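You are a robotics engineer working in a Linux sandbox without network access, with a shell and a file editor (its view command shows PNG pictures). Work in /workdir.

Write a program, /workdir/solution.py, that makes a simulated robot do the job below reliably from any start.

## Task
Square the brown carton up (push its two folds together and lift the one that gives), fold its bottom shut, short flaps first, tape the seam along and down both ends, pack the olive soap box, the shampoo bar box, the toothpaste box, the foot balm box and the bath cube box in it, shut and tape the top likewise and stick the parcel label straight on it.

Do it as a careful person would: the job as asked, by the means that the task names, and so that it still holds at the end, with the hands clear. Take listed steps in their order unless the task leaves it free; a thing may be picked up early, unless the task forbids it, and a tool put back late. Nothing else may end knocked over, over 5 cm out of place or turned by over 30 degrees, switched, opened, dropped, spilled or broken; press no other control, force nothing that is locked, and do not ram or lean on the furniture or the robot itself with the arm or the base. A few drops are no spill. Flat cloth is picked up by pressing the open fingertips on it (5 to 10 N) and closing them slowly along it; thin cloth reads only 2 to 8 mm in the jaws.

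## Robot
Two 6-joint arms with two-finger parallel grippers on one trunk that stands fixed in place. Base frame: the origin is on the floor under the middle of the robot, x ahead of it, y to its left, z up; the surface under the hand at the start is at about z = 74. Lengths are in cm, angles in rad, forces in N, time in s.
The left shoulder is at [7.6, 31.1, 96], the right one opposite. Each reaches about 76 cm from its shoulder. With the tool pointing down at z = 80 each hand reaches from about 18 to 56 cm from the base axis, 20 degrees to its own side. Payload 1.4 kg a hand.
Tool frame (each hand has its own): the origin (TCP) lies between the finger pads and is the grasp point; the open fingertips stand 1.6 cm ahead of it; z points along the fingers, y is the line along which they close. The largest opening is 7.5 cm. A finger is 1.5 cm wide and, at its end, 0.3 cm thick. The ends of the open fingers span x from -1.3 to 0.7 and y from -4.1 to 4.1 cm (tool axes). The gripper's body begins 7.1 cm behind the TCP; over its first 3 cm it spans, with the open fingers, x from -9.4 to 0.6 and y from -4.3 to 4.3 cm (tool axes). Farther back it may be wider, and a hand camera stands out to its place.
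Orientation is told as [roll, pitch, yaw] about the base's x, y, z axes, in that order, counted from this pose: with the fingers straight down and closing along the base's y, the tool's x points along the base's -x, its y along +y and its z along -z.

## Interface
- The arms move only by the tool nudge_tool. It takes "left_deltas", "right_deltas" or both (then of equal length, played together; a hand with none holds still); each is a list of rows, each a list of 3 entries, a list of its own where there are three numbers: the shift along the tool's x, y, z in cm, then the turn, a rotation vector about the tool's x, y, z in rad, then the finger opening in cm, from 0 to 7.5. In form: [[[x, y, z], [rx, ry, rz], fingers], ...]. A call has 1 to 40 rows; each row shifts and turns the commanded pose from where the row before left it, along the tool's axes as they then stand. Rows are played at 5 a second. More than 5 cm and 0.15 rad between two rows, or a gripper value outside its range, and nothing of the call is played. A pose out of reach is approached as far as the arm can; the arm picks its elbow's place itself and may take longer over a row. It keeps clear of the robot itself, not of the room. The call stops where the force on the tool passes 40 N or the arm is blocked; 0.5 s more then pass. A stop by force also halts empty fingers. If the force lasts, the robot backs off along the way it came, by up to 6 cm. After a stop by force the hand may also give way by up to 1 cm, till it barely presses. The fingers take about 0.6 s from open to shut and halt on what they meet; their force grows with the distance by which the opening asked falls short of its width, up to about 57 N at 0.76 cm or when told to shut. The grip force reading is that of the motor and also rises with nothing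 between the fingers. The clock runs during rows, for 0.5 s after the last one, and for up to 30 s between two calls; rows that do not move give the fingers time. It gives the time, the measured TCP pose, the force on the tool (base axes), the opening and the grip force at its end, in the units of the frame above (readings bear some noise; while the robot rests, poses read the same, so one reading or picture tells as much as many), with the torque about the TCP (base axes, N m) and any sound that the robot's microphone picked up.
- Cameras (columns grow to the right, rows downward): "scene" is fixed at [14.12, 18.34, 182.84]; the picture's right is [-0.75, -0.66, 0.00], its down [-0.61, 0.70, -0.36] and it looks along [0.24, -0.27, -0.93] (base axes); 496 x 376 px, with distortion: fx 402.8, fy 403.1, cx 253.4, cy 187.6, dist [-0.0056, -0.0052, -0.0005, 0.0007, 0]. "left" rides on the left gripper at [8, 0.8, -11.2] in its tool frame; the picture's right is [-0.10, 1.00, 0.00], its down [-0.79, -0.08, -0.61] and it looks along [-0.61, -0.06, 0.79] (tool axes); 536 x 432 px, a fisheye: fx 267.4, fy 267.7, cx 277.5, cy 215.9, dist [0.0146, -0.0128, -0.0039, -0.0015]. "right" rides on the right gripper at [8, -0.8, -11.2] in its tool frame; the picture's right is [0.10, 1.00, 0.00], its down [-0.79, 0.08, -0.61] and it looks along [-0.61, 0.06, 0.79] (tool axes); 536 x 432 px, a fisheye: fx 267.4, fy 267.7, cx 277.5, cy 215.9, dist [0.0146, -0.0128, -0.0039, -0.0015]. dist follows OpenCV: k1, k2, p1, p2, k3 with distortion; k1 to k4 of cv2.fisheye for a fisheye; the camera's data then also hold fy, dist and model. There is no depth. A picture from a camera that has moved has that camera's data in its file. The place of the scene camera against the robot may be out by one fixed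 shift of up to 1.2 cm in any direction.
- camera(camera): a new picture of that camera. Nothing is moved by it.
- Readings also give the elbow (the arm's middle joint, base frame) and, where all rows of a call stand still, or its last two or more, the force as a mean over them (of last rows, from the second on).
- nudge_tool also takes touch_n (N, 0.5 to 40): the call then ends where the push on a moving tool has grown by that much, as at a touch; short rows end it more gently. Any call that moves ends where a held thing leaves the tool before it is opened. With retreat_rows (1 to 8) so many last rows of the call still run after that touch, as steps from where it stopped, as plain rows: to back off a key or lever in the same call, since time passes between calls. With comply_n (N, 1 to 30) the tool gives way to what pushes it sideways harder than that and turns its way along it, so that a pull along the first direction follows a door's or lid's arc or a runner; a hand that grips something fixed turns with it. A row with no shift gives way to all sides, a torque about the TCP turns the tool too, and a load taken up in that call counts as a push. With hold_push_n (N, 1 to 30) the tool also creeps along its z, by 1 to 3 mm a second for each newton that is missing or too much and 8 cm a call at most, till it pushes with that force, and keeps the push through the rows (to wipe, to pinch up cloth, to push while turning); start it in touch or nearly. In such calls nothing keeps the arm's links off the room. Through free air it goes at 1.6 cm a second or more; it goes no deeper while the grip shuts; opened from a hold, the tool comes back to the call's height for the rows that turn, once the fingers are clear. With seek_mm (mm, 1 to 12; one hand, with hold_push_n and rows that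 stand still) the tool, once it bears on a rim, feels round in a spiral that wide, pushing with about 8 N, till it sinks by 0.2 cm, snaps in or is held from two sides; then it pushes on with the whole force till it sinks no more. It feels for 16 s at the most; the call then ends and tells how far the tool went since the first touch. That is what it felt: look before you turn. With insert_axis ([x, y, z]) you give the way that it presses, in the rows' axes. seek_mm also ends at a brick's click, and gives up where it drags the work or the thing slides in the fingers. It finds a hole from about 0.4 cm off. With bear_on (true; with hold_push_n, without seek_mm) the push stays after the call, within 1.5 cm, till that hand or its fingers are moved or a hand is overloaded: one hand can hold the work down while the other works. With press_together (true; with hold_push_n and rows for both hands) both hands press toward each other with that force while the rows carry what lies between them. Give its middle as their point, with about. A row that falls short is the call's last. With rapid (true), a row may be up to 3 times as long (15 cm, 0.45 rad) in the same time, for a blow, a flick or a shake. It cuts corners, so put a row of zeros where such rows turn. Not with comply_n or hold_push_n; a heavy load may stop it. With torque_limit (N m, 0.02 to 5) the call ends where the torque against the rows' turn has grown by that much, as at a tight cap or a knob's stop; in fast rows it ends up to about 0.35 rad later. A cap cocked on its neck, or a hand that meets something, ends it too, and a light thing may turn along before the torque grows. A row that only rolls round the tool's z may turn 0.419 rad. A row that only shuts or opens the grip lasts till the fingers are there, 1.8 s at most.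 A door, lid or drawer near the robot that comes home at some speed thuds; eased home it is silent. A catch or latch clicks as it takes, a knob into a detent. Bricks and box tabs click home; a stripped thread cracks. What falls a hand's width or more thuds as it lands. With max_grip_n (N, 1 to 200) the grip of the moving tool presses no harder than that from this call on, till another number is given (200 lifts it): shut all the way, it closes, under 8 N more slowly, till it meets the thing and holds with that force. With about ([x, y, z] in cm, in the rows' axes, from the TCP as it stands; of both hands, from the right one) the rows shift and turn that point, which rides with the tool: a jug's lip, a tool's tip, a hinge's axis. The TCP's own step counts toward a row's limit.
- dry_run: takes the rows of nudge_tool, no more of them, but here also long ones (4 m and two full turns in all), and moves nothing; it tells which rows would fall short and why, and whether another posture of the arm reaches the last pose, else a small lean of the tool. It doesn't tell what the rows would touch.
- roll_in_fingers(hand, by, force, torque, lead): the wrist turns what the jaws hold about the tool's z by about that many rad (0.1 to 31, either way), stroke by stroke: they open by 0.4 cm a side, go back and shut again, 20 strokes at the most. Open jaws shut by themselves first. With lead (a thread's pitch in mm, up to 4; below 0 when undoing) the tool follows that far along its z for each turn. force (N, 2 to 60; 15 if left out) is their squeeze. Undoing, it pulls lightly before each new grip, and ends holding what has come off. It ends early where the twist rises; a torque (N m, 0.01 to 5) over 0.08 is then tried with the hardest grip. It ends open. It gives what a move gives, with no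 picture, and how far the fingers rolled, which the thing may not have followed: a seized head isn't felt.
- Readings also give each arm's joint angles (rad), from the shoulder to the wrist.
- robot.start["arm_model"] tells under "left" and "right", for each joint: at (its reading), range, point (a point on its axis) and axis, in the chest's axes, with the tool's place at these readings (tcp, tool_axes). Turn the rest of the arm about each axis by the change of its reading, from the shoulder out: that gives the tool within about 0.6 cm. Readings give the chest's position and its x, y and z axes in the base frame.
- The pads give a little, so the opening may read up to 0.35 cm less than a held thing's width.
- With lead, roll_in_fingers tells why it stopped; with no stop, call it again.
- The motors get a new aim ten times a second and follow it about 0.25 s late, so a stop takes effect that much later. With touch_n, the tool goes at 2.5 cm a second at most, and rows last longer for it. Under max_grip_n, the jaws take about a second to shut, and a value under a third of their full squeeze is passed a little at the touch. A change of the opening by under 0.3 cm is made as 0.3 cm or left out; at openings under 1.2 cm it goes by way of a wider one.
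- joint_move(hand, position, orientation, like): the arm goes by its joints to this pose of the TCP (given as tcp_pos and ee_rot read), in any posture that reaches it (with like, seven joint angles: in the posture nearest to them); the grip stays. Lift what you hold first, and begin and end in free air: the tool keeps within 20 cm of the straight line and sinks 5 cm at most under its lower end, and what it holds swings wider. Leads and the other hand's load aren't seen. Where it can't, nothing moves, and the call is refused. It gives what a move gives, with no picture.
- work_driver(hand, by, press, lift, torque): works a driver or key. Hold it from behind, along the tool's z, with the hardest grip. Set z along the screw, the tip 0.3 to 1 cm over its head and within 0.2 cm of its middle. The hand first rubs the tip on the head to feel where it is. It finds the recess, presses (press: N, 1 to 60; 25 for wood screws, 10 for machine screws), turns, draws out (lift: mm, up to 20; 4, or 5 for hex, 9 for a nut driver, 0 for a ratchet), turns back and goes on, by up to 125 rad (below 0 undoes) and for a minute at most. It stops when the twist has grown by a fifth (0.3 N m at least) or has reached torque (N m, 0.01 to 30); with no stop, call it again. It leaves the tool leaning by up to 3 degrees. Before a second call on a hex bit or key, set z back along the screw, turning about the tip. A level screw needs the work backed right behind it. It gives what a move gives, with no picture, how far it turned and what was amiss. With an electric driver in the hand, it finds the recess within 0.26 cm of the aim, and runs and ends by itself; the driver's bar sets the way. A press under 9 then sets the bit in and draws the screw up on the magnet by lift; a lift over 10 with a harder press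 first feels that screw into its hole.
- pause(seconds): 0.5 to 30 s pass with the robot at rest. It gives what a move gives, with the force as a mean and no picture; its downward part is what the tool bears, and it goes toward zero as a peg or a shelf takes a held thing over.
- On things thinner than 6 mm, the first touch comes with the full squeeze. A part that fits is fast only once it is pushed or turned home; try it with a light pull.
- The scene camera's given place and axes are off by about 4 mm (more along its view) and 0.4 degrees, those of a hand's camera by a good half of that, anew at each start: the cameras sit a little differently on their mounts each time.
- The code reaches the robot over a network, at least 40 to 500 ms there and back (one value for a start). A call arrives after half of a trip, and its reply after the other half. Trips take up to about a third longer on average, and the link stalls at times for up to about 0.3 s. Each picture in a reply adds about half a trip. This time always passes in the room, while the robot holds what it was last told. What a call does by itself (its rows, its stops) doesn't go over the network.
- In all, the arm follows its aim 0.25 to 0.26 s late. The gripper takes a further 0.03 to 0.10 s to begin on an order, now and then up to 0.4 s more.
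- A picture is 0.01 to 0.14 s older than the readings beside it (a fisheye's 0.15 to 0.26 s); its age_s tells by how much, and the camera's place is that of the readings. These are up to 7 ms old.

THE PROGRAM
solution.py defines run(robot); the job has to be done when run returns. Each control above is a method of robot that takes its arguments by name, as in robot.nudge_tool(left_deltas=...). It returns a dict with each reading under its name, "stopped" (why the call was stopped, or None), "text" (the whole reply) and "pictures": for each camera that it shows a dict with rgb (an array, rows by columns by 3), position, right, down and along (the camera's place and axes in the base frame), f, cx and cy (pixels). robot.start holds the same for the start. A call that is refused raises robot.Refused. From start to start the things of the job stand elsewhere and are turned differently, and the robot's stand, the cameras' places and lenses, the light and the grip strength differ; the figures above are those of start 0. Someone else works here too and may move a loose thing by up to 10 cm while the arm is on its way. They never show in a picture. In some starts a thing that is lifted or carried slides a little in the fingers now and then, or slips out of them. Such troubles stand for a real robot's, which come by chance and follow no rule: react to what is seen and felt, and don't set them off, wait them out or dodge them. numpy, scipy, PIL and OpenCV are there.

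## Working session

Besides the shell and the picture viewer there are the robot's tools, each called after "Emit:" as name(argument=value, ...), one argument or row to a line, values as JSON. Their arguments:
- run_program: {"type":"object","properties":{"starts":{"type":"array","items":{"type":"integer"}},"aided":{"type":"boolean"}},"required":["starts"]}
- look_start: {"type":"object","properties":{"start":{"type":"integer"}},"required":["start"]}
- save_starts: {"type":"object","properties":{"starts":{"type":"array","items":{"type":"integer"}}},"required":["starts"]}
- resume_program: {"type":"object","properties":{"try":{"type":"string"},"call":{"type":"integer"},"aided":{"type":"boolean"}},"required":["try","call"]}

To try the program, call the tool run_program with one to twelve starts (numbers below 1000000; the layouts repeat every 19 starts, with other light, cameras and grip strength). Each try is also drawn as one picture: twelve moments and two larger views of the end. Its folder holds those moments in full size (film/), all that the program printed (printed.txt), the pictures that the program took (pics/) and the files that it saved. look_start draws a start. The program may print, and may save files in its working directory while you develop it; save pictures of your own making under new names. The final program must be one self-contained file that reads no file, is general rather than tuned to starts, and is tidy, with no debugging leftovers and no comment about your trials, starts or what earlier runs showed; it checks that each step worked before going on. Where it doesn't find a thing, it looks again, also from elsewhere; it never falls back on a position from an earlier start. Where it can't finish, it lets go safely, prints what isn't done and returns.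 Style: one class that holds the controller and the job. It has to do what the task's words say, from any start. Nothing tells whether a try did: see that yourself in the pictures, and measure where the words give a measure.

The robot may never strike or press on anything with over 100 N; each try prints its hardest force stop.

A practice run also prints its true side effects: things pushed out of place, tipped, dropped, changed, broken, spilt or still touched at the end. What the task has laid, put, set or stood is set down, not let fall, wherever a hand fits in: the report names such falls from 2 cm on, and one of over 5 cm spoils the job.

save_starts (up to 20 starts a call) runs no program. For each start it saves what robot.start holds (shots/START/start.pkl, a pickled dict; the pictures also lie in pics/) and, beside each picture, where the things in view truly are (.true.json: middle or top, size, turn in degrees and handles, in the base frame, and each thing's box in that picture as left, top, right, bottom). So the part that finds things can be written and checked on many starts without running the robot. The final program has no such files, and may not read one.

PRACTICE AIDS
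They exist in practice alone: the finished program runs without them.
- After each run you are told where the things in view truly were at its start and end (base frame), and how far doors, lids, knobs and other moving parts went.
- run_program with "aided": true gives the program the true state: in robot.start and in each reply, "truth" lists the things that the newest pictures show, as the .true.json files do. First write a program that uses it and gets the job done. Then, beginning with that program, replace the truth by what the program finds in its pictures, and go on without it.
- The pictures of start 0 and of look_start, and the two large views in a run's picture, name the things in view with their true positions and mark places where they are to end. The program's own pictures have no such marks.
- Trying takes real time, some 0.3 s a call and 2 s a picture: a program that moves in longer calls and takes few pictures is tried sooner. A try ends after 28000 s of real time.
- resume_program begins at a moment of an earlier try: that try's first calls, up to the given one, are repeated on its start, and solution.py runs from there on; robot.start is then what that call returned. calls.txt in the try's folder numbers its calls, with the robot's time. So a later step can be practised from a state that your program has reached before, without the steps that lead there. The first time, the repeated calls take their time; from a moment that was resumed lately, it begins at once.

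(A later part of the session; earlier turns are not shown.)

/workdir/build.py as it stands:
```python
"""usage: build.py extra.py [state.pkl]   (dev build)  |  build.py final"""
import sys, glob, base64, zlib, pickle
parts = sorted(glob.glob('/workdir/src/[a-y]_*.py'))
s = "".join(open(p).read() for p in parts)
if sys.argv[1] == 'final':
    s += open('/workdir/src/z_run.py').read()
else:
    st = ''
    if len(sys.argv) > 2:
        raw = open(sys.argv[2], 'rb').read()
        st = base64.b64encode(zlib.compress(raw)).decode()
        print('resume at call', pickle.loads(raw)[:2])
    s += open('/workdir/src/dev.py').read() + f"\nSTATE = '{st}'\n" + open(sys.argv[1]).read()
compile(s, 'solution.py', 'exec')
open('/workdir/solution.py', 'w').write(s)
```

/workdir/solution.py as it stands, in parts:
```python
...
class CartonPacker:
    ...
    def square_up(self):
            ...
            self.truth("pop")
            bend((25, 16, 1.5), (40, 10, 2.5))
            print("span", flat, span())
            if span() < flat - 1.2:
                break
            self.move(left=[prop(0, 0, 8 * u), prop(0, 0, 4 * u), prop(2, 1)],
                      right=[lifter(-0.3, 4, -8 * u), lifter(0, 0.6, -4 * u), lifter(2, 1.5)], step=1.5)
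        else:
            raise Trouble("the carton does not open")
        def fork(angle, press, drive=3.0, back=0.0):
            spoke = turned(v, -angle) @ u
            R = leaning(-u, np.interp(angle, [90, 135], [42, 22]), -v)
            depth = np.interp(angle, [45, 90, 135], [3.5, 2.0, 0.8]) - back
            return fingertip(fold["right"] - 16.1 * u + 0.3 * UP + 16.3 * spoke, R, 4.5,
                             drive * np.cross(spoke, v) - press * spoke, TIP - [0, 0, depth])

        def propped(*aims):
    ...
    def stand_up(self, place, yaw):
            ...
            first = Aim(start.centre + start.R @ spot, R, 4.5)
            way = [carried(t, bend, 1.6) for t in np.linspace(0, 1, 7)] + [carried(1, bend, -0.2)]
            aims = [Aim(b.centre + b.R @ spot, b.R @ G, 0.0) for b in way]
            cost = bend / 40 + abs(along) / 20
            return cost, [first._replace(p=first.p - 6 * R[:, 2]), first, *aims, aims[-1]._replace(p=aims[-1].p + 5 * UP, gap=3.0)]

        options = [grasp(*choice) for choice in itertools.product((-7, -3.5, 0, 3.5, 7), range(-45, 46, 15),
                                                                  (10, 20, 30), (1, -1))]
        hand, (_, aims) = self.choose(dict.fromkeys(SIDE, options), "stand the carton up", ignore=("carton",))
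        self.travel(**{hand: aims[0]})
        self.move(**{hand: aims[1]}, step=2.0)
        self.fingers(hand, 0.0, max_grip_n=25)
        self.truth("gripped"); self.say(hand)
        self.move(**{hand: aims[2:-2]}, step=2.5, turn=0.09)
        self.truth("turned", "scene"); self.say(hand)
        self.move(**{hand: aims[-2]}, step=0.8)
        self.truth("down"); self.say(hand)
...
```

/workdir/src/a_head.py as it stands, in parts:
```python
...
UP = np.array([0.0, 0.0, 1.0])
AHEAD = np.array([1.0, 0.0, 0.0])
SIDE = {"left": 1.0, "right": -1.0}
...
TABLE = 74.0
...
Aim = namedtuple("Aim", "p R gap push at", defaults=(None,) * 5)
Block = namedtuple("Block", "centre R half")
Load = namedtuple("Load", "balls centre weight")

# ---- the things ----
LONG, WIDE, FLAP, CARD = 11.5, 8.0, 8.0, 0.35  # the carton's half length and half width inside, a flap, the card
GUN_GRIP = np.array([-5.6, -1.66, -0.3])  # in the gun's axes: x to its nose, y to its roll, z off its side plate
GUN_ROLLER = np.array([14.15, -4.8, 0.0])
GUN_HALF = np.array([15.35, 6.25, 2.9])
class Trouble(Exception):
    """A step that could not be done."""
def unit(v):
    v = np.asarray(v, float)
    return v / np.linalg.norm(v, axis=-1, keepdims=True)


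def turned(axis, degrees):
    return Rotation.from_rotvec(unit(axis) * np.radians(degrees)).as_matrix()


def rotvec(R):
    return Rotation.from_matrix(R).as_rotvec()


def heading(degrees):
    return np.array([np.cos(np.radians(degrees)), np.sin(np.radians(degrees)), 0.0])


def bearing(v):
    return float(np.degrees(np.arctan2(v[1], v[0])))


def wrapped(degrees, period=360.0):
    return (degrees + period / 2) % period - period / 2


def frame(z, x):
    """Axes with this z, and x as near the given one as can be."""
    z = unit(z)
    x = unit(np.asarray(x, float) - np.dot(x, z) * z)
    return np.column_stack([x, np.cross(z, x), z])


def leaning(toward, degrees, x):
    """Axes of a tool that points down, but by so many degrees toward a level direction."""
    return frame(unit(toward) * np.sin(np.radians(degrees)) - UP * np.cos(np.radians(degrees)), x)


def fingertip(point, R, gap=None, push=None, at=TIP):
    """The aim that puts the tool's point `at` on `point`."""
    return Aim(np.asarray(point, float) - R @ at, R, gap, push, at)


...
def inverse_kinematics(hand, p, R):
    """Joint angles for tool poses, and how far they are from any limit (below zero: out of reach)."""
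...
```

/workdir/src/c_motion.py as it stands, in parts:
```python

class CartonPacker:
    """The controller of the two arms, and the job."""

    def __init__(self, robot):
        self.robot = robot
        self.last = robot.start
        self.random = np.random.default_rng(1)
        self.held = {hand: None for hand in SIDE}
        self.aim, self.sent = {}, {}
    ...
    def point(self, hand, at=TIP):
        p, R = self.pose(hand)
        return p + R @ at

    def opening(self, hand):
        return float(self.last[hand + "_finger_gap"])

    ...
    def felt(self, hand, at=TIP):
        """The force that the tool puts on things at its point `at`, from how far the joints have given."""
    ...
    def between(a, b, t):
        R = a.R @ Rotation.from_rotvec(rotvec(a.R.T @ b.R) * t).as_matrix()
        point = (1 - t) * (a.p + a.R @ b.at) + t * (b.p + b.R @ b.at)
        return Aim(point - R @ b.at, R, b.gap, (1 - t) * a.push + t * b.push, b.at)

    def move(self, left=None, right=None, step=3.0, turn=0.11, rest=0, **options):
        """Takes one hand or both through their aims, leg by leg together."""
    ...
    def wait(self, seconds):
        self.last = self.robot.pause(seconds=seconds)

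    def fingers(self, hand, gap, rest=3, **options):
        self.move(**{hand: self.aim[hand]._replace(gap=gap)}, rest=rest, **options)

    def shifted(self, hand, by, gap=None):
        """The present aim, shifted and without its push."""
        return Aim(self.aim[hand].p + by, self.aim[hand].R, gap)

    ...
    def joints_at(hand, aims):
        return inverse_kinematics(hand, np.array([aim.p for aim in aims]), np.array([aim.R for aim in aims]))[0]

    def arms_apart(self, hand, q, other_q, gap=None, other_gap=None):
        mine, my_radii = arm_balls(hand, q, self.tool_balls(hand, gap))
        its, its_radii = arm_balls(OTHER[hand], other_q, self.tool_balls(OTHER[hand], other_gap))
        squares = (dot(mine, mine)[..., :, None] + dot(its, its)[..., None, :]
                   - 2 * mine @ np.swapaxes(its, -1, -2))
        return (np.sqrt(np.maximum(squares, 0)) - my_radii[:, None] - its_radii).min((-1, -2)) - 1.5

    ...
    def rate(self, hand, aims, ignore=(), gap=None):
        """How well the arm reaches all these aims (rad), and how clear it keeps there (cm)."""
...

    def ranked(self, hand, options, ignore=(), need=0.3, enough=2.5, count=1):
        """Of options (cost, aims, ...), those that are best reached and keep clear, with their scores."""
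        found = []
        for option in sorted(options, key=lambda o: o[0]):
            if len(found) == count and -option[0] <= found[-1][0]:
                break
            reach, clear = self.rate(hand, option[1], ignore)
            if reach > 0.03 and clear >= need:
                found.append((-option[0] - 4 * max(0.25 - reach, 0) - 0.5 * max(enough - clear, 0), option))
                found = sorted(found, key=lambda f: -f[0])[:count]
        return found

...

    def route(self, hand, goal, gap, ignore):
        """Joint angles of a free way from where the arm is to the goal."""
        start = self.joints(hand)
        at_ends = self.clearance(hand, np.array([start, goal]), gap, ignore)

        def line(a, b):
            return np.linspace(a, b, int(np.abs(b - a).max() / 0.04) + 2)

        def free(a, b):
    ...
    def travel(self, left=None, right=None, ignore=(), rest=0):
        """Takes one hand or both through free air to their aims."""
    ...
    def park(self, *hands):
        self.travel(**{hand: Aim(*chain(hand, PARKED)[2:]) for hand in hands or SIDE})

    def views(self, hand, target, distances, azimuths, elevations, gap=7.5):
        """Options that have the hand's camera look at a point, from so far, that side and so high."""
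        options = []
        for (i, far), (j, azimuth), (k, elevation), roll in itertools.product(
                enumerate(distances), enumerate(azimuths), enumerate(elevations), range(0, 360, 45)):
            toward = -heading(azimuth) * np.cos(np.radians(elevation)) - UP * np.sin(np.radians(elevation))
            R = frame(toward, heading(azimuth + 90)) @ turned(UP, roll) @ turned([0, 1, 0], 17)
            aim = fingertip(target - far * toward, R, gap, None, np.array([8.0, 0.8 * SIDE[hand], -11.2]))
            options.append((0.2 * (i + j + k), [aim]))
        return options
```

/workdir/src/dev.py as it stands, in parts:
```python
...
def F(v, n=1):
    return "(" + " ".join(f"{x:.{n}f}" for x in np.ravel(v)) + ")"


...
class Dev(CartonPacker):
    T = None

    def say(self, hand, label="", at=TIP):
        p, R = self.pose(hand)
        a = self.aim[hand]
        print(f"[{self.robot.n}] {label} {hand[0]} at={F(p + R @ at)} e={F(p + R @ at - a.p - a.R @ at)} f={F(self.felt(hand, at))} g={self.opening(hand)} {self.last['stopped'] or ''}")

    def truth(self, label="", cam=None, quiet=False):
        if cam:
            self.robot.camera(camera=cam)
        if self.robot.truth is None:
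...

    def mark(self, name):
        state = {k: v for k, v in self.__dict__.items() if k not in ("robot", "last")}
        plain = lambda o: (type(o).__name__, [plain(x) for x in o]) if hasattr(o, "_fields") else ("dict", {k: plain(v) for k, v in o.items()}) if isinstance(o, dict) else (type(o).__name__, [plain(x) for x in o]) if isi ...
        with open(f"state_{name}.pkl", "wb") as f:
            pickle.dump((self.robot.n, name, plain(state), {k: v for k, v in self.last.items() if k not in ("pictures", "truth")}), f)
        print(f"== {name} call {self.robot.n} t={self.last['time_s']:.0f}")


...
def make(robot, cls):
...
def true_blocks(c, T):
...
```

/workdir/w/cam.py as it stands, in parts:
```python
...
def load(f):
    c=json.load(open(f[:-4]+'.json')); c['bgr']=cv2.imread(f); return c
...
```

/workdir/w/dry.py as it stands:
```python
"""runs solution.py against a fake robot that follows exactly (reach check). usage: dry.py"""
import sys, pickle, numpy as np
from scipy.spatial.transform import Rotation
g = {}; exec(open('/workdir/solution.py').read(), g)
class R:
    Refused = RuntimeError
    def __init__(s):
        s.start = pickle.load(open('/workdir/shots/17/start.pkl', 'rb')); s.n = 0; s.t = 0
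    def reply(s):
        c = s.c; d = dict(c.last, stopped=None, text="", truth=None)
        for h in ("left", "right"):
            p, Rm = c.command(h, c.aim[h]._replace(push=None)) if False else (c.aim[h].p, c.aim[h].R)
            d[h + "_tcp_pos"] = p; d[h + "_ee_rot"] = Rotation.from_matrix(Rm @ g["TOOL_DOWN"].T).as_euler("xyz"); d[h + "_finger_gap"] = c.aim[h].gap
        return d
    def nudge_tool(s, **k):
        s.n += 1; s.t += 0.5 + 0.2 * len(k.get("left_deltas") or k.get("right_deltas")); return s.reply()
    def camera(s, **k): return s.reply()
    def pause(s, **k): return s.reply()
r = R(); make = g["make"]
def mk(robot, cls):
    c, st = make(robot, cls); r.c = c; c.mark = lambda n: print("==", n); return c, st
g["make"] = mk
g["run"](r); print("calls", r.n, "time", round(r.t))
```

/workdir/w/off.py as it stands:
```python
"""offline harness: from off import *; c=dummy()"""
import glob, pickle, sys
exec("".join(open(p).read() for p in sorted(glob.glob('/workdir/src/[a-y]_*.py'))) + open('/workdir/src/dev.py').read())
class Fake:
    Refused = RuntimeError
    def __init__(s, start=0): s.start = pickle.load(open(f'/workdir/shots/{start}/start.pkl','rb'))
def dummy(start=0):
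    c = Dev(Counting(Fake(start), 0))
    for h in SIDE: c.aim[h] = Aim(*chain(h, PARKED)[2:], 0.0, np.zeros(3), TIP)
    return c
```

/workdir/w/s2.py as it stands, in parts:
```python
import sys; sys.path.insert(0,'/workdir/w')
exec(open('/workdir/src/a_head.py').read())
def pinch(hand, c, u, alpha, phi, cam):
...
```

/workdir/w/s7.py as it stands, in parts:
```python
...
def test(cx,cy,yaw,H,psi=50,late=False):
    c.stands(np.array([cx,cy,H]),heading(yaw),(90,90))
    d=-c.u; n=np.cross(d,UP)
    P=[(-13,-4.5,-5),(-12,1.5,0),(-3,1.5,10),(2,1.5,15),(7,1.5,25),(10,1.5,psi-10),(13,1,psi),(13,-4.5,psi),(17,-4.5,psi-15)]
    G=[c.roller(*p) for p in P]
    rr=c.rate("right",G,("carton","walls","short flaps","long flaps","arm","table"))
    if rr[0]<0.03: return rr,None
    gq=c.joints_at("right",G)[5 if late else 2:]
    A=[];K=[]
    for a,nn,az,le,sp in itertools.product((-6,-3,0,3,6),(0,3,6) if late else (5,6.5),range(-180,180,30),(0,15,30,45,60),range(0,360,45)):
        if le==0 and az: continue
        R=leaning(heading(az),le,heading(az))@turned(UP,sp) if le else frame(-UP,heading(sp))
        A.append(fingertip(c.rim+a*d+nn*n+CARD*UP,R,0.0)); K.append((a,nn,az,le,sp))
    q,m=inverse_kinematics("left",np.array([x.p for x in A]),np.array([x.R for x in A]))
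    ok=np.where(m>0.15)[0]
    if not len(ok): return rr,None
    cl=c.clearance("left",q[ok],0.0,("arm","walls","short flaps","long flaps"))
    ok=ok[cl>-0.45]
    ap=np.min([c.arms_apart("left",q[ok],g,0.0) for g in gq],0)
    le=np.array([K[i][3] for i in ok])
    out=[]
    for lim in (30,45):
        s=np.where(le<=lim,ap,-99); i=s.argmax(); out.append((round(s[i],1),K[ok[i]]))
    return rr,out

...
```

```bash
cd /workdir && python3 - <<'EOF'
s=open('src/a_head.py').read()
s=s.replace('''Load = namedtuple("Load", "balls centre weight")
''','''Load = namedtuple("Load", "balls centre weight")
# The carton: the middle of its walls; axes along its length, its width and up to the flaps that are next to be shut;
# the angle between its walls; whether the other end is shut; how far the next flaps are bent in, side by side.
Tube = namedtuple("Tube", "centre R shear shut flaps")
''')
s=s.replace('''LONG, WIDE, FLAP, CARD = 11.5, 8.0, 8.0, 0.35  # the carton's half length and half width inside, a flap, the card
''','''LONG, WIDE, FLAP, CARD = 11.5, 8.0, 8.0, 0.35  # the carton's half length and half width inside, a flap, the card
HINGE = (4.7, 5.1)  # the creases of the short and the long flaps, from the middle of the walls
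''')
s=s.replace('''    return Rotation.from_rotvec(unit(axis) * np.radians(degrees)).as_matrix()
''','''    return cv2.Rodrigues(unit(axis) * np.radians(degrees))[0]
''')
s=s.replace('''def fingertip(''','''def tilted(spin, forward, sideways, ahead=AHEAD):
    """Axes of a tool with its x spun from a level direction, that points so far along it and to the left of it."""
    down = frame(-UP, turned(UP, spin) @ ahead)
    return turned(ahead, sideways) @ turned(np.cross(ahead, UP), forward) @ down


def blended(a, b, t):
    return a @ cv2.Rodrigues(rotvec(a.T @ b) * t)[0]


def graded(values, best=0.0, per=np.inf):
    """Values to choose from, each with a cost that grows away from the best."""
    return [(abs(value - best) / per, value) for value in values]


def choices(*lists):
    return sorted(((sum(cost for cost, _ in pick), tuple(value for _, value in pick))
                   for pick in itertools.product(*lists)), key=lambda choice: choice[0])


def fingertip(''')
s=s.replace('''class CartonPacker:''','XX') if False else s
s+='''def side_of(tube, k):
    """The middle of a wall's upper crease, and the way out of the wall. Sides 0 and 2 are the carton's ends."""
    slant = heading(tube.shear)
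    sign = 1 if k < 2 else -1
    out = sign * (np.array([0.0, 1.0, 0.0]) if k % 2 else np.cross(slant, UP))
    middle = sign * (WIDE * slant if k % 2 else LONG * AHEAD) + out * CARD / 2
    return tube.centre + tube.R @ (middle + HINGE[k % 2] * UP), tube.R @ out


def flap_of(tube, k, bent=None, end=1):
    """A flap at the upper end (1) or the lower one (-1)."""
    crease, out = side_of(tube, k)
    axis = end * tube.R[:, 2]
    R = turned(np.cross(out, axis), tube.flaps[k] if bent is None else bent) @ frame(axis, out)
    crease = crease + (1 - end) * HINGE[k % 2] * axis
    return Block(crease + R[:, 2] * FLAP / 2, R, np.array([CARD / 2, (WIDE - CARD, LONG)[k % 2], FLAP / 2]))


def panels(tube):
    """The four walls, the four lower flaps and the four upper ones."""
    walls = [Block(crease - HINGE[k % 2] * tube.R[:, 2], frame(tube.R[:, 2], out),
                   np.array([CARD / 2, (WIDE, LONG)[k % 2], HINGE[k % 2]]))
             for k, (crease, out) in enumerate(side_of(tube, k) for k in range(4))]
    return walls + [flap_of(tube, k, 90 * tube.shut, -1) for k in range(4)] + [flap_of(tube, k) for k in range(4)]


def corners(blocks):
    signs = np.array(list(itertools.product((-1, 1), repeat=3)))
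    return np.vstack([block.centre + (signs * block.half) @ block.R.T for block in blocks])


def on_table(tube, lift=0.0):
    return tube._replace(centre=tube.centre + (TABLE + lift - corners(panels(tube))[:, 2].min()) * UP)


'''
open('src/a_head.py','w').write(s)

s=open('src/c_motion.py').read()
a=s.index('    def ranked('); b=s.index('    def route(')
s=s[:a]+'''    def ranked(self, hand, plan, options, ignore=(), need=0.3, enough=2.5, count=1):
        """The options whose aims, as `plan` gives them, cost least, are well reached and keep clear."""
        found = []
        for cost, option in options:
            if len(found) == count and -cost <= found[-1][0]:
                break
            aims = plan(hand, *option)
            reach, clear = self.rate(hand, aims, ignore)
            if reach > 0.03 and clear >= need:
                found.append((-cost - 4 * max(0.25 - reach, 0) - 0.5 * max(enough - clear, 0), option, aims))
                found = sorted(found, key=lambda f: -f[0])[:count]
        return found

    def choose(self, hands, plan, options, what, **rules):
        """The best hand and option."""
        found = [(score, hand, option) for hand in hands
                 for score, option, _ in self.ranked(hand, plan, options, **rules)]
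        if not found:
            raise Trouble(f"there is no way to {what}")
        print("   choose", what, [(round(f[0], 2), *f[1:]) for f in found])  #dbg
        return max(found, key=lambda f: f[0])[1:]

    def choose_pair(self, plan, options, what, ignore=(), count=12, **rules):
        """An option for each hand, such that the arms keep apart while they go through them together."""
        found = {hand: [(score, option, self.joints_at(hand, aims), aims[0].gap) for score, option, aims in
                        self.ranked(hand, plan, options, (*ignore, "arm"), count=count, **rules)] for hand in SIDE}
        best, best_score = None, -np.inf
        for left, right in itertools.product(found["left"], found["right"]):
            if left[0] + right[0] > best_score:
                apart = self.arms_apart("left", left[2], right[2], left[3], right[3]).min()
                score = left[0] + right[0] - 0.5 * max(2.0 - apart, 0)
                if apart > 0 and score > best_score:
                    best, best_score = {"left": left[1], "right": right[1]}, score
        if not best:
            raise Trouble(f"there is no way to {what}")
        print("   pair", what, round(best_score, 2), best, [F(self.rate(h, plan(h, *best[h]), (*ignore, "arm")), 2) for h in SIDE])  #dbg
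        return best

'''+s[b:]
a=s.index('    def views(')
s=s[:a]+'''    def look_from(self, hands, target, distances, azimuths, elevations, gap=None):
        """Brings a hand's camera to where it looks at a point, from so far, that side and so high."""
        def plan(hand, far, azimuth, elevation, roll):
            toward = -heading(azimuth) * np.cos(np.radians(elevation)) - UP * np.sin(np.radians(elevation))
            R = frame(toward, heading(azimuth + 90)) @ turned(UP, roll) @ turned([0, 1, 0], 17)
            return [fingertip(target - far * toward, R, gap, None, np.array([8.0, 0.8 * SIDE[hand], -11.2]))]

        options = choices(*([(0.2 * k, value) for k, value in enumerate(values)]
                            for values in (distances, azimuths, elevations)), graded(range(0, 360, 45)))
        hand, option = self.choose(hands, plan, options, "look at a thing", need=1.5, enough=3.5)
        self.travel(**{hand: plan(hand, *option)[0]}, rest=2)
        return hand
'''
s=s.replace('''        R = a.R @ Rotation.from_rotvec(rotvec(a.R.T @ b.R) * t).as_matrix()
''','''        R = blended(a.R, b.R, t)
''')
open('src/c_motion.py','w').write(s)

s=open('build.py').read()
s=s.replace("    s += open('/workdir/src/z_run.py').read()","    s += open('/workdir/src/z_run.py').read()\n    s = ''.join(l for l in s.splitlines(True) if '#dbg' not in l)")
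open('build.py','w').write(s)
EOF
cat > src/e_job.py <<'EOF'

    # ---------------------------------------------------------------- squaring and turning the carton

    def start_job(self):
        self.carton = None

    def note(self, tube):
        """Takes the carton to be there and in that shape."""
        self.carton, parts = tube, panels(tube)
        spread = (corners(parts) - tube.centre) @ tube.R
        low, high = spread.min(0), spread.max(0)
        self.blocks.update({"carton": [Block(tube.centre + tube.R @ (low + high) / 2, tube.R, (high - low) / 2)],
                            "walls": parts[:8], "short flaps": parts[8::2], "long flaps": parts[9::2]})

    def square_up(self):
        """Pushes the two folds together, lifts the right one and bends the walls up."""
        flat = self.carton
        u = flat.R[:, 0]
        v = np.cross(UP, u)
        fold = {hand: np.array([*(flat.centre - 19.5 * side * u)[:2], TABLE]) for hand, side in SIDE.items()}

        def prop(out, z=0.0, push=None, lean=30):
            return fingertip(fold["left"] - out * u + z * UP, leaning(u, lean, -v), 0.0, push)

        def lifter(out, z, push=None, lean=18):
            return fingertip(fold["right"] + out * u + z * UP, leaning(-u, lean, -v), 0.0, push)

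        def arc(angle, press, drive=3.0, radius=16.1):
            spoke = turned(v, -angle) @ u
            return lifter(radius * spoke @ u - 16.1, 0.3 + radius * spoke[2], drive * np.cross(spoke, v) - press * spoke)

        def bend(*steps):
            aims = [arc(*step) for step in steps]
            self.move(left=[prop(0, 0, max(-aim.push @ u, 2) * u - 1.5 * UP, np.interp(step[0], [55, 85], [30, 39]))
                            for step, aim in zip(steps, aims)], right=aims, step=1.5)

        def span():
            return np.linalg.norm(self.point("left") - self.point("right"))

        self.travel(left=prop(2.5, 4), right=lifter(2.5, 4))
        for height, lean, force in ((0.72, 18, 24), (0.3, -12, 27), (0.85, 18, 27), (0.55, 18, 30), (0.0, -12, 30)):
            self.move(left=[prop(2.3, 0.5), prop(2.3, 0, -2 * UP)],
                      right=[lifter(2.3, 0.5, None, lean), lifter(2.3, 0, -2 * UP, lean)], step=1.5)
            z = self.point("right")[2] - TABLE + height
            asked = z + 0.5
            for _ in range(3 if height else 0):
                self.move(right=lifter(2.3, asked, None, lean))
                error = self.point("right")[2] - TABLE - z
                if abs(error) < 0.08:
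                    break
                asked -= error
            self.move(left=[prop(0, 0, -1.5 * UP), prop(0, 0, 6 * u - 1.5 * UP)],
                      right=[lifter(0, z, None, lean), lifter(0, z, -6 * u, lean)], step=0.8)
            apart = span()
            for hand in SIDE:
                fold[hand] += (self.point(hand) - fold[hand]) @ u * u
            self.move(left=[prop(0, 0, f * u - 1.5 * UP) for f in (12, force)],
                      right=[lifter(-0.2, z + h, -f * unit(39 * u + h * UP), lean) for f, h in ((12, 2), (force, 3.5))],
                      step=1.5, rest=2)
            self.dbg("pop")  #dbg
            bend((25, 16, 1.5), (40, 10, 2.5))
            print("   span", F([apart, span()]))  #dbg
            if span() < apart - 1.2:
                break
            self.move(left=[prop(0, 0, 8 * u), prop(0, 0, 4 * u), prop(2, 1)],
                      right=[lifter(-0.3, 4, -8 * u), lifter(0, 0.6, -4 * u), lifter(2, 1.5)], step=1.5)
        else:
            raise Trouble("the carton does not open")
        bend((55, 8), (70, 8), (82, 8), (94, 8))
        self.wait(5)
        self.dbg("up")  #dbg
        bend((80, 4, 1.5), (65, 2, 0.5), (50, 0, 0), (40, 0, 0, 17.5))
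        self.move(left=[prop(2, 0.5), prop(5, 6)], right=self.shifted("right", 4 * u + 3 * UP))
        centre = (fold["left"] + fold["right"]) / 2 + WIDE * (np.cos(np.radians(50)) - 1) * u
        self.note(on_table(flat._replace(centre=centre, shear=50.0)))

    def stand_up(self, place, yaw):
        """Takes the lying carton by the upper flap that is next to be shut, and stands it with that flap on top."""
        start = self.carton
        upper = 1 if start.R[2, 1] > 0 else 3
        crease, out = side_of(start, upper)
        axis = start.R[:, 2]
        hinge = np.cross(axis, UP)

        def carried(t, bend, lift, swing):
            R = turned(UP, t * swing) @ turned(hinge, bend + (90 - bend) * t) @ start.R
            return on_table(start._replace(centre=(1 - t) * start.centre + t * np.array([*place[:2], 0.0]), R=R), lift)

        ways = {}

        def plan(hand, along, sweep, bend, side, swing):
            spot = crease + along * hinge + 5.7 * axis
            R = frame(turned(out, sweep) @ -axis, side * hinge)
            if (bend, swing) not in ways:
                ways[bend, swing] = [carried(t, bend, 1.6, swing) for t in np.linspace(0, 1, 7)]
                ways[bend, swing].append(carried(1, bend, -0.2, swing))
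            first = Aim(spot, turned(hinge, bend) @ R, 4.5)
            aims = [Aim(tube.centre + tube.R @ start.R.T @ (spot - start.centre), tube.R @ start.R.T @ R, 0.0)
                    for tube in ways[bend, swing]]
            return [first._replace(p=spot - 6 * first.R[:, 2]), first, *aims, Aim(aims[-1].p + 4 * UP, aims[-1].R, 3.0)]

        swing = wrapped(yaw - bearing(start.R[:, 0]), 180)
        options = choices(graded((-7, -3.5, 0, 3.5, 7), (start.centre - crease) @ hinge, 15),
                          graded(range(-45, 46, 15), 0, 150), graded((10, 20, 30), 10, 40), graded((1, -1)),
                          graded((swing, swing - np.copysign(180, swing)), 0, 200))
        hand, option = self.choose(SIDE, plan, options, "stand the carton up", ignore=CARTON)
        aims = plan(hand, *option)
        self.travel(**{hand: aims[0]})
        self.move(**{hand: aims[1]}, step=2.0)
        self.fingers(hand, 0.0, max_grip_n=30)
        self.dbg("gripped", hand)  #dbg
        self.move(**{hand: aims[2:-2]}, step=2.5, turn=0.09)
        self.dbg("turned", hand)  #dbg
        self.move(**{hand: aims[-2]}, step=0.8)
        self.dbg("down", hand)  #dbg
        self.fingers(hand, 3.0)
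        self.move(**{hand: aims[-1]}, step=2.0)
        self.note(carried(1, 0, 0, option[-1]))

    def ends(self, tube, first=0):
        """Which of two facing sides of the carton each hand is to work on."""
        leftmost = max((first, first + 2), key=lambda k: side_of(tube, k)[0][1])
        return {"left": leftmost, "right": (leftmost + 2) % 4}

    def shear_square(self, place, yaw):
        """Takes the standing carton by its two short flaps, bends it past square and sets it square there."""
        start = self.carton
        sides = self.ends(start)
        swing = wrapped(yaw - bearing(start.R[:, 0]), 180)
        most = 138 if start.shear < 90 else 65
        goal = np.array([*place[:2], start.centre[2]])

        def stage(t, shear):
            return start._replace(centre=(1 - t) * start.centre + t * goal, shear=shear,
                                  R=turned(UP, t * swing - 0.35 * (shear - 90) * (t == 1)) @ start.R)

        stages = [start, stage(0.5, (start.shear + 90) / 2), stage(1, 90), stage(1, (90 + most) / 2), stage(1, most)]

        def plan(hand, side, sweep):
            aims = []
            for tube in stages:
                crease, out = side_of(tube, sides[hand])
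                aims.append(Aim(crease + 5.8 * UP, turned(out, sweep) @ frame(-UP, side * np.cross(UP, out)), 0.0))
            first, last = aims[0]._replace(gap=3.6), aims[2]._replace(gap=3.0)
            return [first._replace(p=first.p - 5.5 * first.R[:, 2]), first, *aims[1:], *aims[3:1:-1],
                    last._replace(p=last.p - 5.5 * last.R[:, 2])]

        chosen = self.choose_pair(plan, choices(graded((1, -1)), graded(range(-50, 51, 10), 0, 50)),
                                  "square the carton", CARTON)
        aims = {hand: plan(hand, *chosen[hand]) for hand in SIDE}

        def both(part):
            return {hand: aims[hand][part] for hand in SIDE}

        self.travel(**both(0))
        self.move(**both(1), step=2.0)
        self.move(**{hand: self.aim[hand]._replace(gap=0.0) for hand in SIDE}, rest=4, max_grip_n=45)
        self.dbg("gripped", *SIDE)  #dbg
        self.move(**both(slice(2, 6)), step=2.0, turn=0.08)
        self.dbg("most", *SIDE)  #dbg
        self.wait(10)
        self.dbg("held")  #dbg
        self.move(**both(slice(6, 8)), step=2.0, turn=0.08)
        self.dbg("back", *SIDE)  #dbg
        self.move(**{hand: self.aim[hand]._replace(gap=3.0) for hand in SIDE}, rest=2)
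        self.move(**both(8), step=2.0)
        self.note(stages[2])
EOF
python3 - <<'EOF'
s=open('/workdir/src/a_head.py').read()
s=s.replace('GUN_GRIP =','CARTON = ("carton", "walls", "short flaps", "long flaps")\nGUN_GRIP =',1)
open('/workdir/src/a_head.py','w').write(s)
EOF
cat > src/f_flaps.py <<'EOF'

    # ---------------------------------------------------------------- shutting and taping

    def push_flaps(self, short, last, force, hold):
        """Pushes the two short flaps or the two long ones in, each with a fingertip, and creases them."""
        tube = self.carton
        sides = self.ends(tube, 0 if short else 1)
        group = "short flaps" if short else "long flaps"

        def aim(hand, option, bent, push=0.0, off=0.0):
            spin, lean, sweep, final = option
            crease, out = side_of(tube, sides[hand])
            flap = flap_of(tube, sides[hand], bent).R
            t = np.interp(bent, [40, 125], [0, 1]) * final
            R = tilted(spin, (1 - t) * lean, (1 - t) * sweep, -out)
            radius = 6.3 if short else np.interp(bent, [0, 70], [6.3, 5.4])
            return fingertip(crease + radius * flap[:, 2] + (0.5 + off) * flap[:, 0], R, 0.0, -push * flap[:, 0])

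        def plan(hand, *option):
            return [aim(hand, option, 0, 0, 3.0), aim(hand, option, 0, 0, 1.0),
                    *(aim(hand, option, bent, force, 1.0) for bent in keys[2:-1]), aim(hand, option, last, force, 0.3)]

        keys = (0, 0, 30, 60, 90, 120, last) if short else (0, 0, 30, 60, last)
        options = choices(graded(range(0, 360, 45)), graded((-10, 0, 10, 20, 30, 40), 20 if short else 30, 50),
                          graded(range(-45, 46, 15), 0, 60), graded((0, 0.6, 1) if short else (0,), 1, 5))
        moving = [[flap_of(tube, k, bent) for bent in keys] for k in sides.values()]
        self.blocks[group] = [Block(np.array([[b.centre] for b in way]), np.array([b.R for b in way]), way[0].half)
                              for way in moving]
        try:
            chosen = self.choose_pair(plan, options, "fold the flaps", ("carton",), need=0.2, enough=1.6)
        finally:
            self.note(tube)

        def both(*steps):
            return {hand: [aim(hand, chosen[hand], *step) for step in steps] for hand in SIDE}

        self.travel(**both((0, 0, 3.0)))
        self.move(**both((0,), (10, 0.5 * force), *((bent, force) for bent in np.linspace(22, last, 9))), step=1.3)
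        self.dbg("pushed", *SIDE)  #dbg
        self.wait(hold)
        self.dbg("held")  #dbg
        self.move(**both(*((bent,) for bent in np.linspace(last - 12, last - 60, 4)), (last - 60, 0, 2)), step=2.0)
        rest = 0.62 * last - 4
        self.note(tube._replace(flaps=(rest, 0, rest, 0) if short else (90, rest, 90, rest)))

    def seam(self):
        """The middle of the shut carton's top, the way along the seam toward the left, and the way across it."""
        d = self.carton.R[:, 0] * np.sign(self.carton.R[1, 0])
        return self.carton.centre + (HINGE[1] + CARD / 2) * UP, d, np.cross(d, UP)

    def hold_seam(self):
        """Presses both long flaps down with the left hand's two fingers."""
        top, d, _ = self.seam()

        def plan(hand, slant):
            return [fingertip(top + 7.5 * d + z * UP, leaning(-d, slant, d), gap, -push * UP, np.array([0.4, 0.0, 1.6]))
                    for z, gap, push in ((9, 7.5, 0), (4.5, 7.5, 0), (2.8, 6.6, 8), (0.1, 5.6, 16))]

        option = self.choose(["left"], plan, choices(graded(range(0, 51, 10), 30, 40)), "hold the flaps down",
                             ignore=CARTON)[1]
        aims = plan("left", *option)
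        self.travel(left=aims[0], ignore=("carton",))
        self.move(left=aims[1:], step=1.2, rest=2)
        self.note(self.carton._replace(flaps=(90, 90, 90, 90)))

    def gun_aim(self, centre, R, gap=0.0, push=None):
        hold = frame(turned([0, 1, 0], -18) @ -UP, AHEAD)
        return Aim(centre + R @ GUN_GRIP, R @ hold, gap, push, hold.T @ (GUN_ROLLER - GUN_GRIP))

    def swung_gun(self, by, gap, z=0.0):
        """The aim at the gun's handle when the gun is turned on the spot from where it lay."""
        gun, turn = self.gun_home, turned(UP, by)
        pivot = gun.centre + 4 * gun.R[:, 0]
        return self.gun_aim(pivot + turn @ (gun.centre - pivot) + z * UP, turn @ gun.R, gap)

    def take_gun(self):
        self.gun_home = self.blocks["gun"][0]

        def plan(hand, by):
            first = self.swung_gun(0, 7.5)._replace(R=self.swung_gun(by, 0).R)
            return [first._replace(p=first.p + 8 * UP), first, self.swung_gun(by, 7.5), self.swung_gun(by, 7.5, 8)]

        by, = self.choose(["right"], plan, choices(graded(range(0, 46, 2), 0, 15)), "take the tape gun",
                          ignore=("gun", "table"))[1]
        aims = plan("right", by)
        self.travel(right=aims[0])
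        self.move(right=aims[1], step=2.0)
        self.move(right=[self.swung_gun(by, 7.5 - 0.07 * (40 - min(by, 40))), self.swung_gun(by, 3.2)],
                  step=1.0, rest=1, max_grip_n=200)
        self.fingers("right", 0.0)
        self.dbg("gun", "right")  #dbg
        hold = self.gun_aim(np.zeros(3), np.eye(3))
        balls = [(x, -1.66, 0, 1.8) for x in (-14, -11.5, -9)] + [(14.15, -4.8, z, 1.2) for z in (-1.7, 0, 1.7)]
        balls += [(*(np.array([3.7, 1.05, 0]) + 2.6 * heading(a)), 2.8) for a in range(0, 360, 60)]
        balls = np.array(balls + [(10.5, -3.3, z, 1.6) for z in (-1.4, 1.4)])
        balls[:, :3] = (balls[:, :3] - hold.p) @ hold.R
        self.held["right"] = Load(balls, (np.array([1.0, 0.0, -0.3]) - hold.p) @ hold.R, 4.5)
        self.gun_turn = by
        del self.blocks["gun"]
        self.move(right=self.swung_gun(by, 0.0, 8), step=2.0)

    def return_gun(self):
        by = self.gun_turn
        self.travel(right=self.swung_gun(by, 0.0, 7))
        self.move(right=[self.swung_gun(by, 0.0, 1.5)], step=2.0)
        self.move(right=self.swung_gun(by, 0.0)._replace(push=-5.5 * UP), step=0.5)
        self.held["right"] = None
        self.move(right=self.swung_gun(by, 0.0))
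        self.fingers("right", 7.5)
        if by > 8:
            back = self.swung_gun(0, 7.5)._replace(R=self.aim["right"].R)
            self.move(right=back._replace(p=back.p + 2.3 * self.gun_home.R[:, 1]), step=1.2)
            self.move(right=back)
        self.move(right=self.shifted("right", 8 * UP))
        self.blocks["gun"] = [self.gun_home]

    def roller(self, along, height, lean, forward=0.0, down=0.0):
        """The aim that has the gun's roller there at the seam, its handle leaning forward, with that push."""
        top, d, across = self.seam()
        R = turned(d, 3.5) @ turned(across, -lean) @ np.column_stack([-UP, -d, -across])
        return self.gun_aim(top + along * d + height * UP - R @ GUN_ROLLER, R, 0.0, forward * d - down * UP)

    def tape(self):
        """Lays one strip up the right end, along the seam and down the left end, and pulls it off there."""
        top, d, across = self.seam()
        end, leg = LONG + CARD + 1.2, -5.6

        def roll(*steps, step=1.5):
            self.move(right=[self.roller(*s) for s in steps], step=step, turn=0.08)
            self.dbg_roller(steps[-1])  #dbg

        def plan(hand, along, spin, lean, sweep):
            R = tilted(spin, lean, sweep, -across)
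            return [fingertip(top + along * d + 6.3 * across + z * UP, R, 0.0, -push * UP)
                    for z, push in ((3, 0), (0, 16))]

        later = self.joints_at("right", [self.roller(*s) for s in ((-2, 1.2, 12), (4, 1.2, 20), (10, 1.2, 42),
                                                                  (end, leg, 50), (end + 6, leg, 35))])
        options = choices(graded((-3, 0, 3), 0, 20), graded(range(0, 360, 45)), graded(range(0, 46, 15), 30, 100),
                          graded(range(-45, 46, 15), 0, 100))
        found = self.ranked("left", plan, options, (*CARTON, "arm"), count=60)
        if not found:
            raise Trouble("there is no way to hold the carton for the tape")
        steady = max(found, key=lambda f: f[0] + min(2.5, self.arms_apart(
            "right", later, self.joints_at("left", f[2])[1], None, 0.0).min()))[2]
        print("   steady", [(f[:2], self.arms_apart("right", later, self.joints_at("left", f[2])[1], None, 0.0).min()) for f in found if f[2] is steady])  #dbg

        self.travel(right=self.roller(-end - 3.5, leg, -5))
        self.hold_seam()
        self.dbg("hold", "left")  #dbg
        roll((-end, leg, -5), (-end, leg, -5, 5.5))
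        roll((-end, -3, -5, 5.5, -1), (-end, -0.8, -3, 4, -1))
        roll((-end + 0.3, 0.7, 3, 2.5, 2), (-end + 1.5, 1.2, 10, 1, 8))
        roll((-8, 1.2, 12, 1, 10), (-3.5, 1.2, 12, 1, 12))
        self.move(left=self.shifted("left", 3 * UP + 1 * d))
        self.travel(left=steady[0]._replace(gap=0.0))
        self.move(left=steady[1], step=1.2)
        self.dbg("steady", "left")  #dbg
        roll((4, 1.2, 25, 0.5, 10), (8.5, 1.2, 40, 0, 9), step=2.0)
        roll((10.5, 1.2, 47, -0.5, 7))
        roll((12, 1.1, 50, -2, 4), (end - 0.2, 0.3, 50, -4, 2))
        roll((end, -1.5, 50, -5, 1))
        roll((end, leg, 50, -5, 1))
        roll((end, leg, 50), (end + 1.5, leg, 40))
        for out in (3, 5, 7, 9, 11):
            roll((end + out, leg + 0.3 * out, 30))
            if "snap" in self.last["text"]:
                break
        self.move(left=steady[0])
EOF
python3 - <<'EOF'
s=open('/workdir/src/dev.py').read()
a=s.index('    def mark(')
s=s[:a]+'''    def dbg(self, label, *hands):
        self.truth(label)
        if hands:
            print("      ", *[f"{h[0]}: e={F(self.point(h, self.aim[h].at) - self.aim[h].p - self.aim[h].R @ self.aim[h].at)} f={F(self.felt(h, self.aim[h].at))} g={self.opening(h)}" for h in hands], self.last["stopped"] or "")

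    def dbg_roller(self, step):
        top, d, n = self.seam()
        at = self.aim["right"].at; p = self.point("right", at) - top; f = self.felt("right", at)
        self.truth(F(step))
        print("       roller", F([p @ d, p @ n, p[2]]), "f", F([f @ d, f @ n, f[2]]), self.last["stopped"] or "", re.findall("heard.*", self.last["text"]))

    def true_carton(self, E):
        T = self.truth("see", "scene", True)
        if not T:
            return E
        f = T.get("brown carton")
        if f is None:
            f = dict(T["inside"]) if "inside" in T else None
        ref = self.T["brown carton"] if f is None else f
        R = turned(UP, wrapped(ref["yaw"] - bearing(E.R[:, 0]), 180)) @ E.R
        W = {k: t["now"] for k, t in T.items() if "now" in t}
        shear = W.get("left wall", W.get("right wall", 180 - W.get("back wall", 180 - E.shear)))
        if E.shut: shear = 90.0
        tube = E._replace(R=R, shear=shear)
        for name, ks in (("brown carton", (1, 3)), ("back wall", (1, 3)), ("left wall", (0, 2)), ("right wall", (0, 2))):
            if name in T:
                P = panels(tube)
                off = min((np.array(T[name]["centre"]) - P[k].centre for k in ks), key=np.linalg.norm)
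                tube = tube._replace(centre=tube.centre + off)
                break
        flaps = list(E.flaps)
        for name, t in T.items():
            if name.endswith("flap") and (np.array(t["pivot"]) - tube.centre) @ tube.R[:, 2] > 0:
                flaps[int(np.argmin([np.linalg.norm(side_of(tube, k)[0] - t["pivot"]) for k in range(4)]))] = t["now"]
        return on_table(tube._replace(flaps=tuple(flaps)))

    def see_carton(self):
        E = self.carton
        self.note(self.true_carton(E))
        t = self.carton
        print(f"  see carton {F(t.centre)} yaw {bearing(t.R[:, 0]):.0f} shear {t.shear:.0f} flaps {F(t.flaps, 0)} | expected {F(E.centre)} {bearing(E.R[:, 0]):.0f} {E.shear:.0f}")

    def true_start(self):
        self.park()
        T = self.truth("", "scene", True) or self.fake
        true_blocks(self, T)
        f = T["brown carton"]; u = heading(f["yaw"])
        self.note(on_table(Tube(np.array(f["centre"]) + 8 * u, np.column_stack([u, UP, np.cross(u, UP)]), 2.0, False, (0, 0, 0, 0))))

'''+s[a:]
s=s.replace("    T = None\n","    T = None\n    fake = None\n")
open('/workdir/src/dev.py','w').write(s)
s=open('/workdir/w/dry.py').read()
s=s.replace('''r.c = c; c.mark''','''r.c = c; c.fake = FAKE; c.mark''')
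s=s.replace('''class R:''','''import json, glob
N = int(sys.argv[1]) if len(sys.argv) > 1 else 17
FAKE = {t["name"].replace("brown carton ", ""): t for f in glob.glob(f'/workdir/shots/{N}/pics/*.true.json') for t in (lambda d: d if isinstance(d, list) else d.get('things', d.get('truth')))(json.load(open(f)))}
FAKE.setdefault("blue tape gun", dict(centre=[47.6, -48.2, 76.9], yaw=0, size=[30.7, 12.5, 5.8]))
class R:''').replace("'/workdir/shots/17/start.pkl'","f'/workdir/shots/{N}/start.pkl'")
open('/workdir/w/dry.py','w').write(s)
EOF
cat > w/e33.py <<'EOF'

PLACE, YAW = np.array([41.0, -7.0]), -31
def run(robot):
    c, stage = make(robot, Dev)
    steps = ["lying", "stood", "square", "shorts", "longs", "gun", "taped", "back"]
    todo = steps[steps.index(stage) + 1 if stage else 0:]
    for step in todo:
        if step == "lying":
            c.true_start()
            for k in list(c.blocks):
                if "box" in k and k != "foot balm box": pass
            c.square_up(); c.see_carton()
        if step == "stood":
            c.stand_up(PLACE, YAW + 12); c.see_carton()
        if step == "square":
            c.shear_square(PLACE, YAW); c.see_carton()
        if step == "shorts":
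            c.push_flaps(True, 150, 4.0, 10); c.see_carton()
        if step == "longs":
            c.push_flaps(False, 88, 9.0, 3); c.see_carton()
        if step == "gun":
            c.park("left"); c.take_gun(); c.see_carton()
        if step == "taped":
            c.tape(); c.park("left")
        if step == "back":
            c.return_gun(); c.park(); c.see_carton(); c.look_from(["left"], c.carton.centre + 12 * c.seam()[1], (30, 36), (100, 110, 120, 90), (25, 35, 45)); c.truth("", "left")
        c.mark(step)
EOF
python3 build.py w/e33.py && time python3 w/dry.py | grep -v "^       \|^  T"
```

```text
   span (39.0 36.8)
  see carton (44.0 -12.1 80.5) yaw -90 shear 50 flaps (0 0 0 0) | expected (44.0 -12.1 80.5) -90 50
== lying
   choose stand the carton up [(np.float64(-1.54), 'left', (3.5, -45, 30, 1, 71.0)), (np.float64(-1.92), 'right', (7, -15, 30, -1, 71.0))]
  see carton (41.0 -7.0 87.1) yaw -19 shear 50 flaps (0 0 0 0) | expected (41.0 -7.0 87.1) -19 50
== stoodTraceback (most recent call last):
  File "/workdir/w/dry.py", line 27, in <module>
    g["run"](r); print("calls", r.n, "time", round(r.t))
    ~~~~~~~~^^^
  File "<string>", line 1036, in run
  File "<string>", line 697, in shear_square
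  File "<string>", line 449, in choose_pair
Trouble: there is no way to square the carton

real	0m1.431s
user	0m1.396s
sys	0m0.117s
```

```bash
cd /workdir/w && cat > s8.py <<'EOF'
from off import *
c=dummy(); c.blocks={"robot":c.blocks["robot"]}
orig=c.choose_pair
def spy(plan,options,what,ignore=(),**k):
    for h in SIDE:
        for cost,o in options:
            aims=plan(h,*o); q,m=inverse_kinematics(h,np.array([a.p for a in aims]),np.array([a.R for a in aims]))
            if m.min()>-0.35: print(h,o,F(m,2),F(q[:,5],1),F(c.rate(h,aims,(*ignore,"arm")),2))
    raise SystemExit
c.choose_pair=spy
c.note(on_table(Tube(np.array([41,-7,0.]),turned(UP,-19),50,False,(0,0,0,0))))
c.shear_square(np.array([41,-7.]),-31)
EOF
python3 s8.py
```

```text
left (1, 0) (-0.24 0.06 0.10 0.13 -0.01 -0.25 -0.01 0.13 -0.12) (1.4 1.4 1.6 1.8 2.1 2.3 2.1 1.8 1.8) (-0.25 -99.00)
left (-1, 0) (-0.20 0.08 0.07 0.06 0.04 0.02 0.04 0.06 -0.24) (-1.6 -1.6 -1.3 -1.1 -0.9 -0.7 -0.9 -1.1 -1.1) (-0.24 -99.00)
left (1, -10) (-0.21 0.07 0.05 0.03 -0.08 -0.32 -0.08 0.03 -0.25) (1.5 1.4 1.7 1.9 2.1 2.4 2.1 1.9 1.9) (-0.32 -99.00)
left (1, 10) (-0.28 0.03 0.13 0.21 0.06 -0.20 0.06 0.21 -0.02) (1.3 1.3 1.5 1.7 2.0 2.2 2.0 1.7 1.7) (-0.28 -99.00)
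left (-1, 10) (-0.25 0.04 0.10 0.15 0.19 0.22 0.19 0.15 -0.11) (-1.6 -1.6 -1.4 -1.2 -1.0 -0.7 -1.0 -1.2 -1.2) (-0.25 -99.00)
left (-1, 20) (-0.33 -0.01 0.11 0.22 0.33 0.41 0.33 0.22 -0.02) (-1.8 -1.7 -1.5 -1.2 -1.0 -0.8 -1.0 -1.2 -1.3) (-0.33 -99.00)
right (-1, 20) (-0.09 0.09 0.13 0.15 0.12 0.04 0.12 0.15 -0.17) (-0.1 -0.1 -0.4 -0.7 -1.0 -1.3 -1.0 -0.7 -0.7) (-0.17 -99.00)
right (-1, 30) (0.44 0.49 0.50 0.47 0.33 0.14 0.33 0.47 0.30) (-0.1 -0.1 -0.4 -0.7 -1.0 -1.3 -1.0 -0.7 -0.7) (0.14 4.82)
right (-1, 40) (0.82 0.87 0.84 0.75 0.52 0.21 0.52 0.75 0.58) (-0.1 -0.1 -0.4 -0.6 -1.0 -1.4 -1.0 -0.6 -0.7) (0.21 5.23)
right (-1, 50) (0.87 0.87 0.81 0.71 0.59 0.27 0.59 0.71 0.68) (-0.1 -0.1 -0.3 -0.6 -1.0 -1.4 -1.0 -0.6 -0.7) (0.27 5.58)
```

```bash
cd /workdir && python3 - <<'EOF'
s=open('src/e_job.py').read()
a=s.index('        def plan(hand, side, sweep):'); b=s.index('        aims = {hand: plan(hand, *chosen[hand]) for hand in SIDE}')
s=s[:a]+'''        def plan(hand, side, sweep, bend):
            def grasp(tube, gap, back=0.0):
                crease, (out, along, up) = side_of(tube, sides[hand])[0], flap_of(tube, sides[hand], -bend).R.T
                R = turned(along, 1.4 * back * (bend > 0)) @ turned(out, sweep) @ frame(-up, side * along)
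                return Aim(crease + 5.8 * up + (bend * 0.1 * (gap > 0)) * -out + back * UP, R, gap)

            return [grasp(start, 4.0, 4.8), grasp(start, 4.0), *(grasp(stages[k], 0.0) for k in (1, 2, 3, 4, 3, 2)),
                    grasp(stages[2], 3.2), grasp(stages[2], 3.2, 4.8)]

        options = choices(graded((1, -1)), graded(range(-50, 51, 10), 0, 60), graded((0, 5, 10, 15), 0, 20))
        chosen = self.choose_pair(plan, options, "square the carton", CARTON)
'''+s[b:]
s=s.replace('''        self.move(**{hand: self.aim[hand]._replace(gap=3.0) for hand in SIDE}, rest=2)
        self.move(**both(8), step=2.0)
''','''        self.move(**both(8), rest=2)
        self.move(**both(9), step=2.0)
''')
open('src/e_job.py','w').write(s)
EOF
python3 build.py w/e33.py && time python3 w/dry.py | grep -v "^       \|^  T" | sed 's/np.float64//g'
```

```text
   span (39.0 36.8)
  see carton (44.0 -12.1 80.5) yaw -90 shear 50 flaps (0 0 0 0) | expected (44.0 -12.1 80.5) -90 50
== lying
   choose stand the carton up [((-1.54), 'left', (3.5, -45, 30, 1, 71.0)), ((-1.92), 'right', (7, -15, 30, -1, 71.0))]
  see carton (41.0 -7.0 87.1) yaw -19 shear 50 flaps (0 0 0 0) | expected (41.0 -7.0 87.1) -19 50
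== stood
   pair square the carton -1.43 {'left': (-1, 0, 10), 'right': (-1, 40, 0)} ['(0.22 5.14)', '(0.21 5.23)']
  see carton (41.0 -7.0 87.1) yaw -31 shear 90 flaps (0 0 0 0) | expected (41.0 -7.0 87.1) -31 90
== squareTraceback (most recent call last):
  File "/workdir/w/dry.py", line 27, in <module>
    g["run"](r); print("calls", r.n, "time", round(r.t))
    ~~~~~~~~^^^
  File "<string>", line 1038, in run
  File "<string>", line 746, in push_flaps
  File "<string>", line 449, in choose_pair
Trouble: there is no way to fold the flaps

real	0m6.729s
user	0m6.863s
sys	0m0.068s
```

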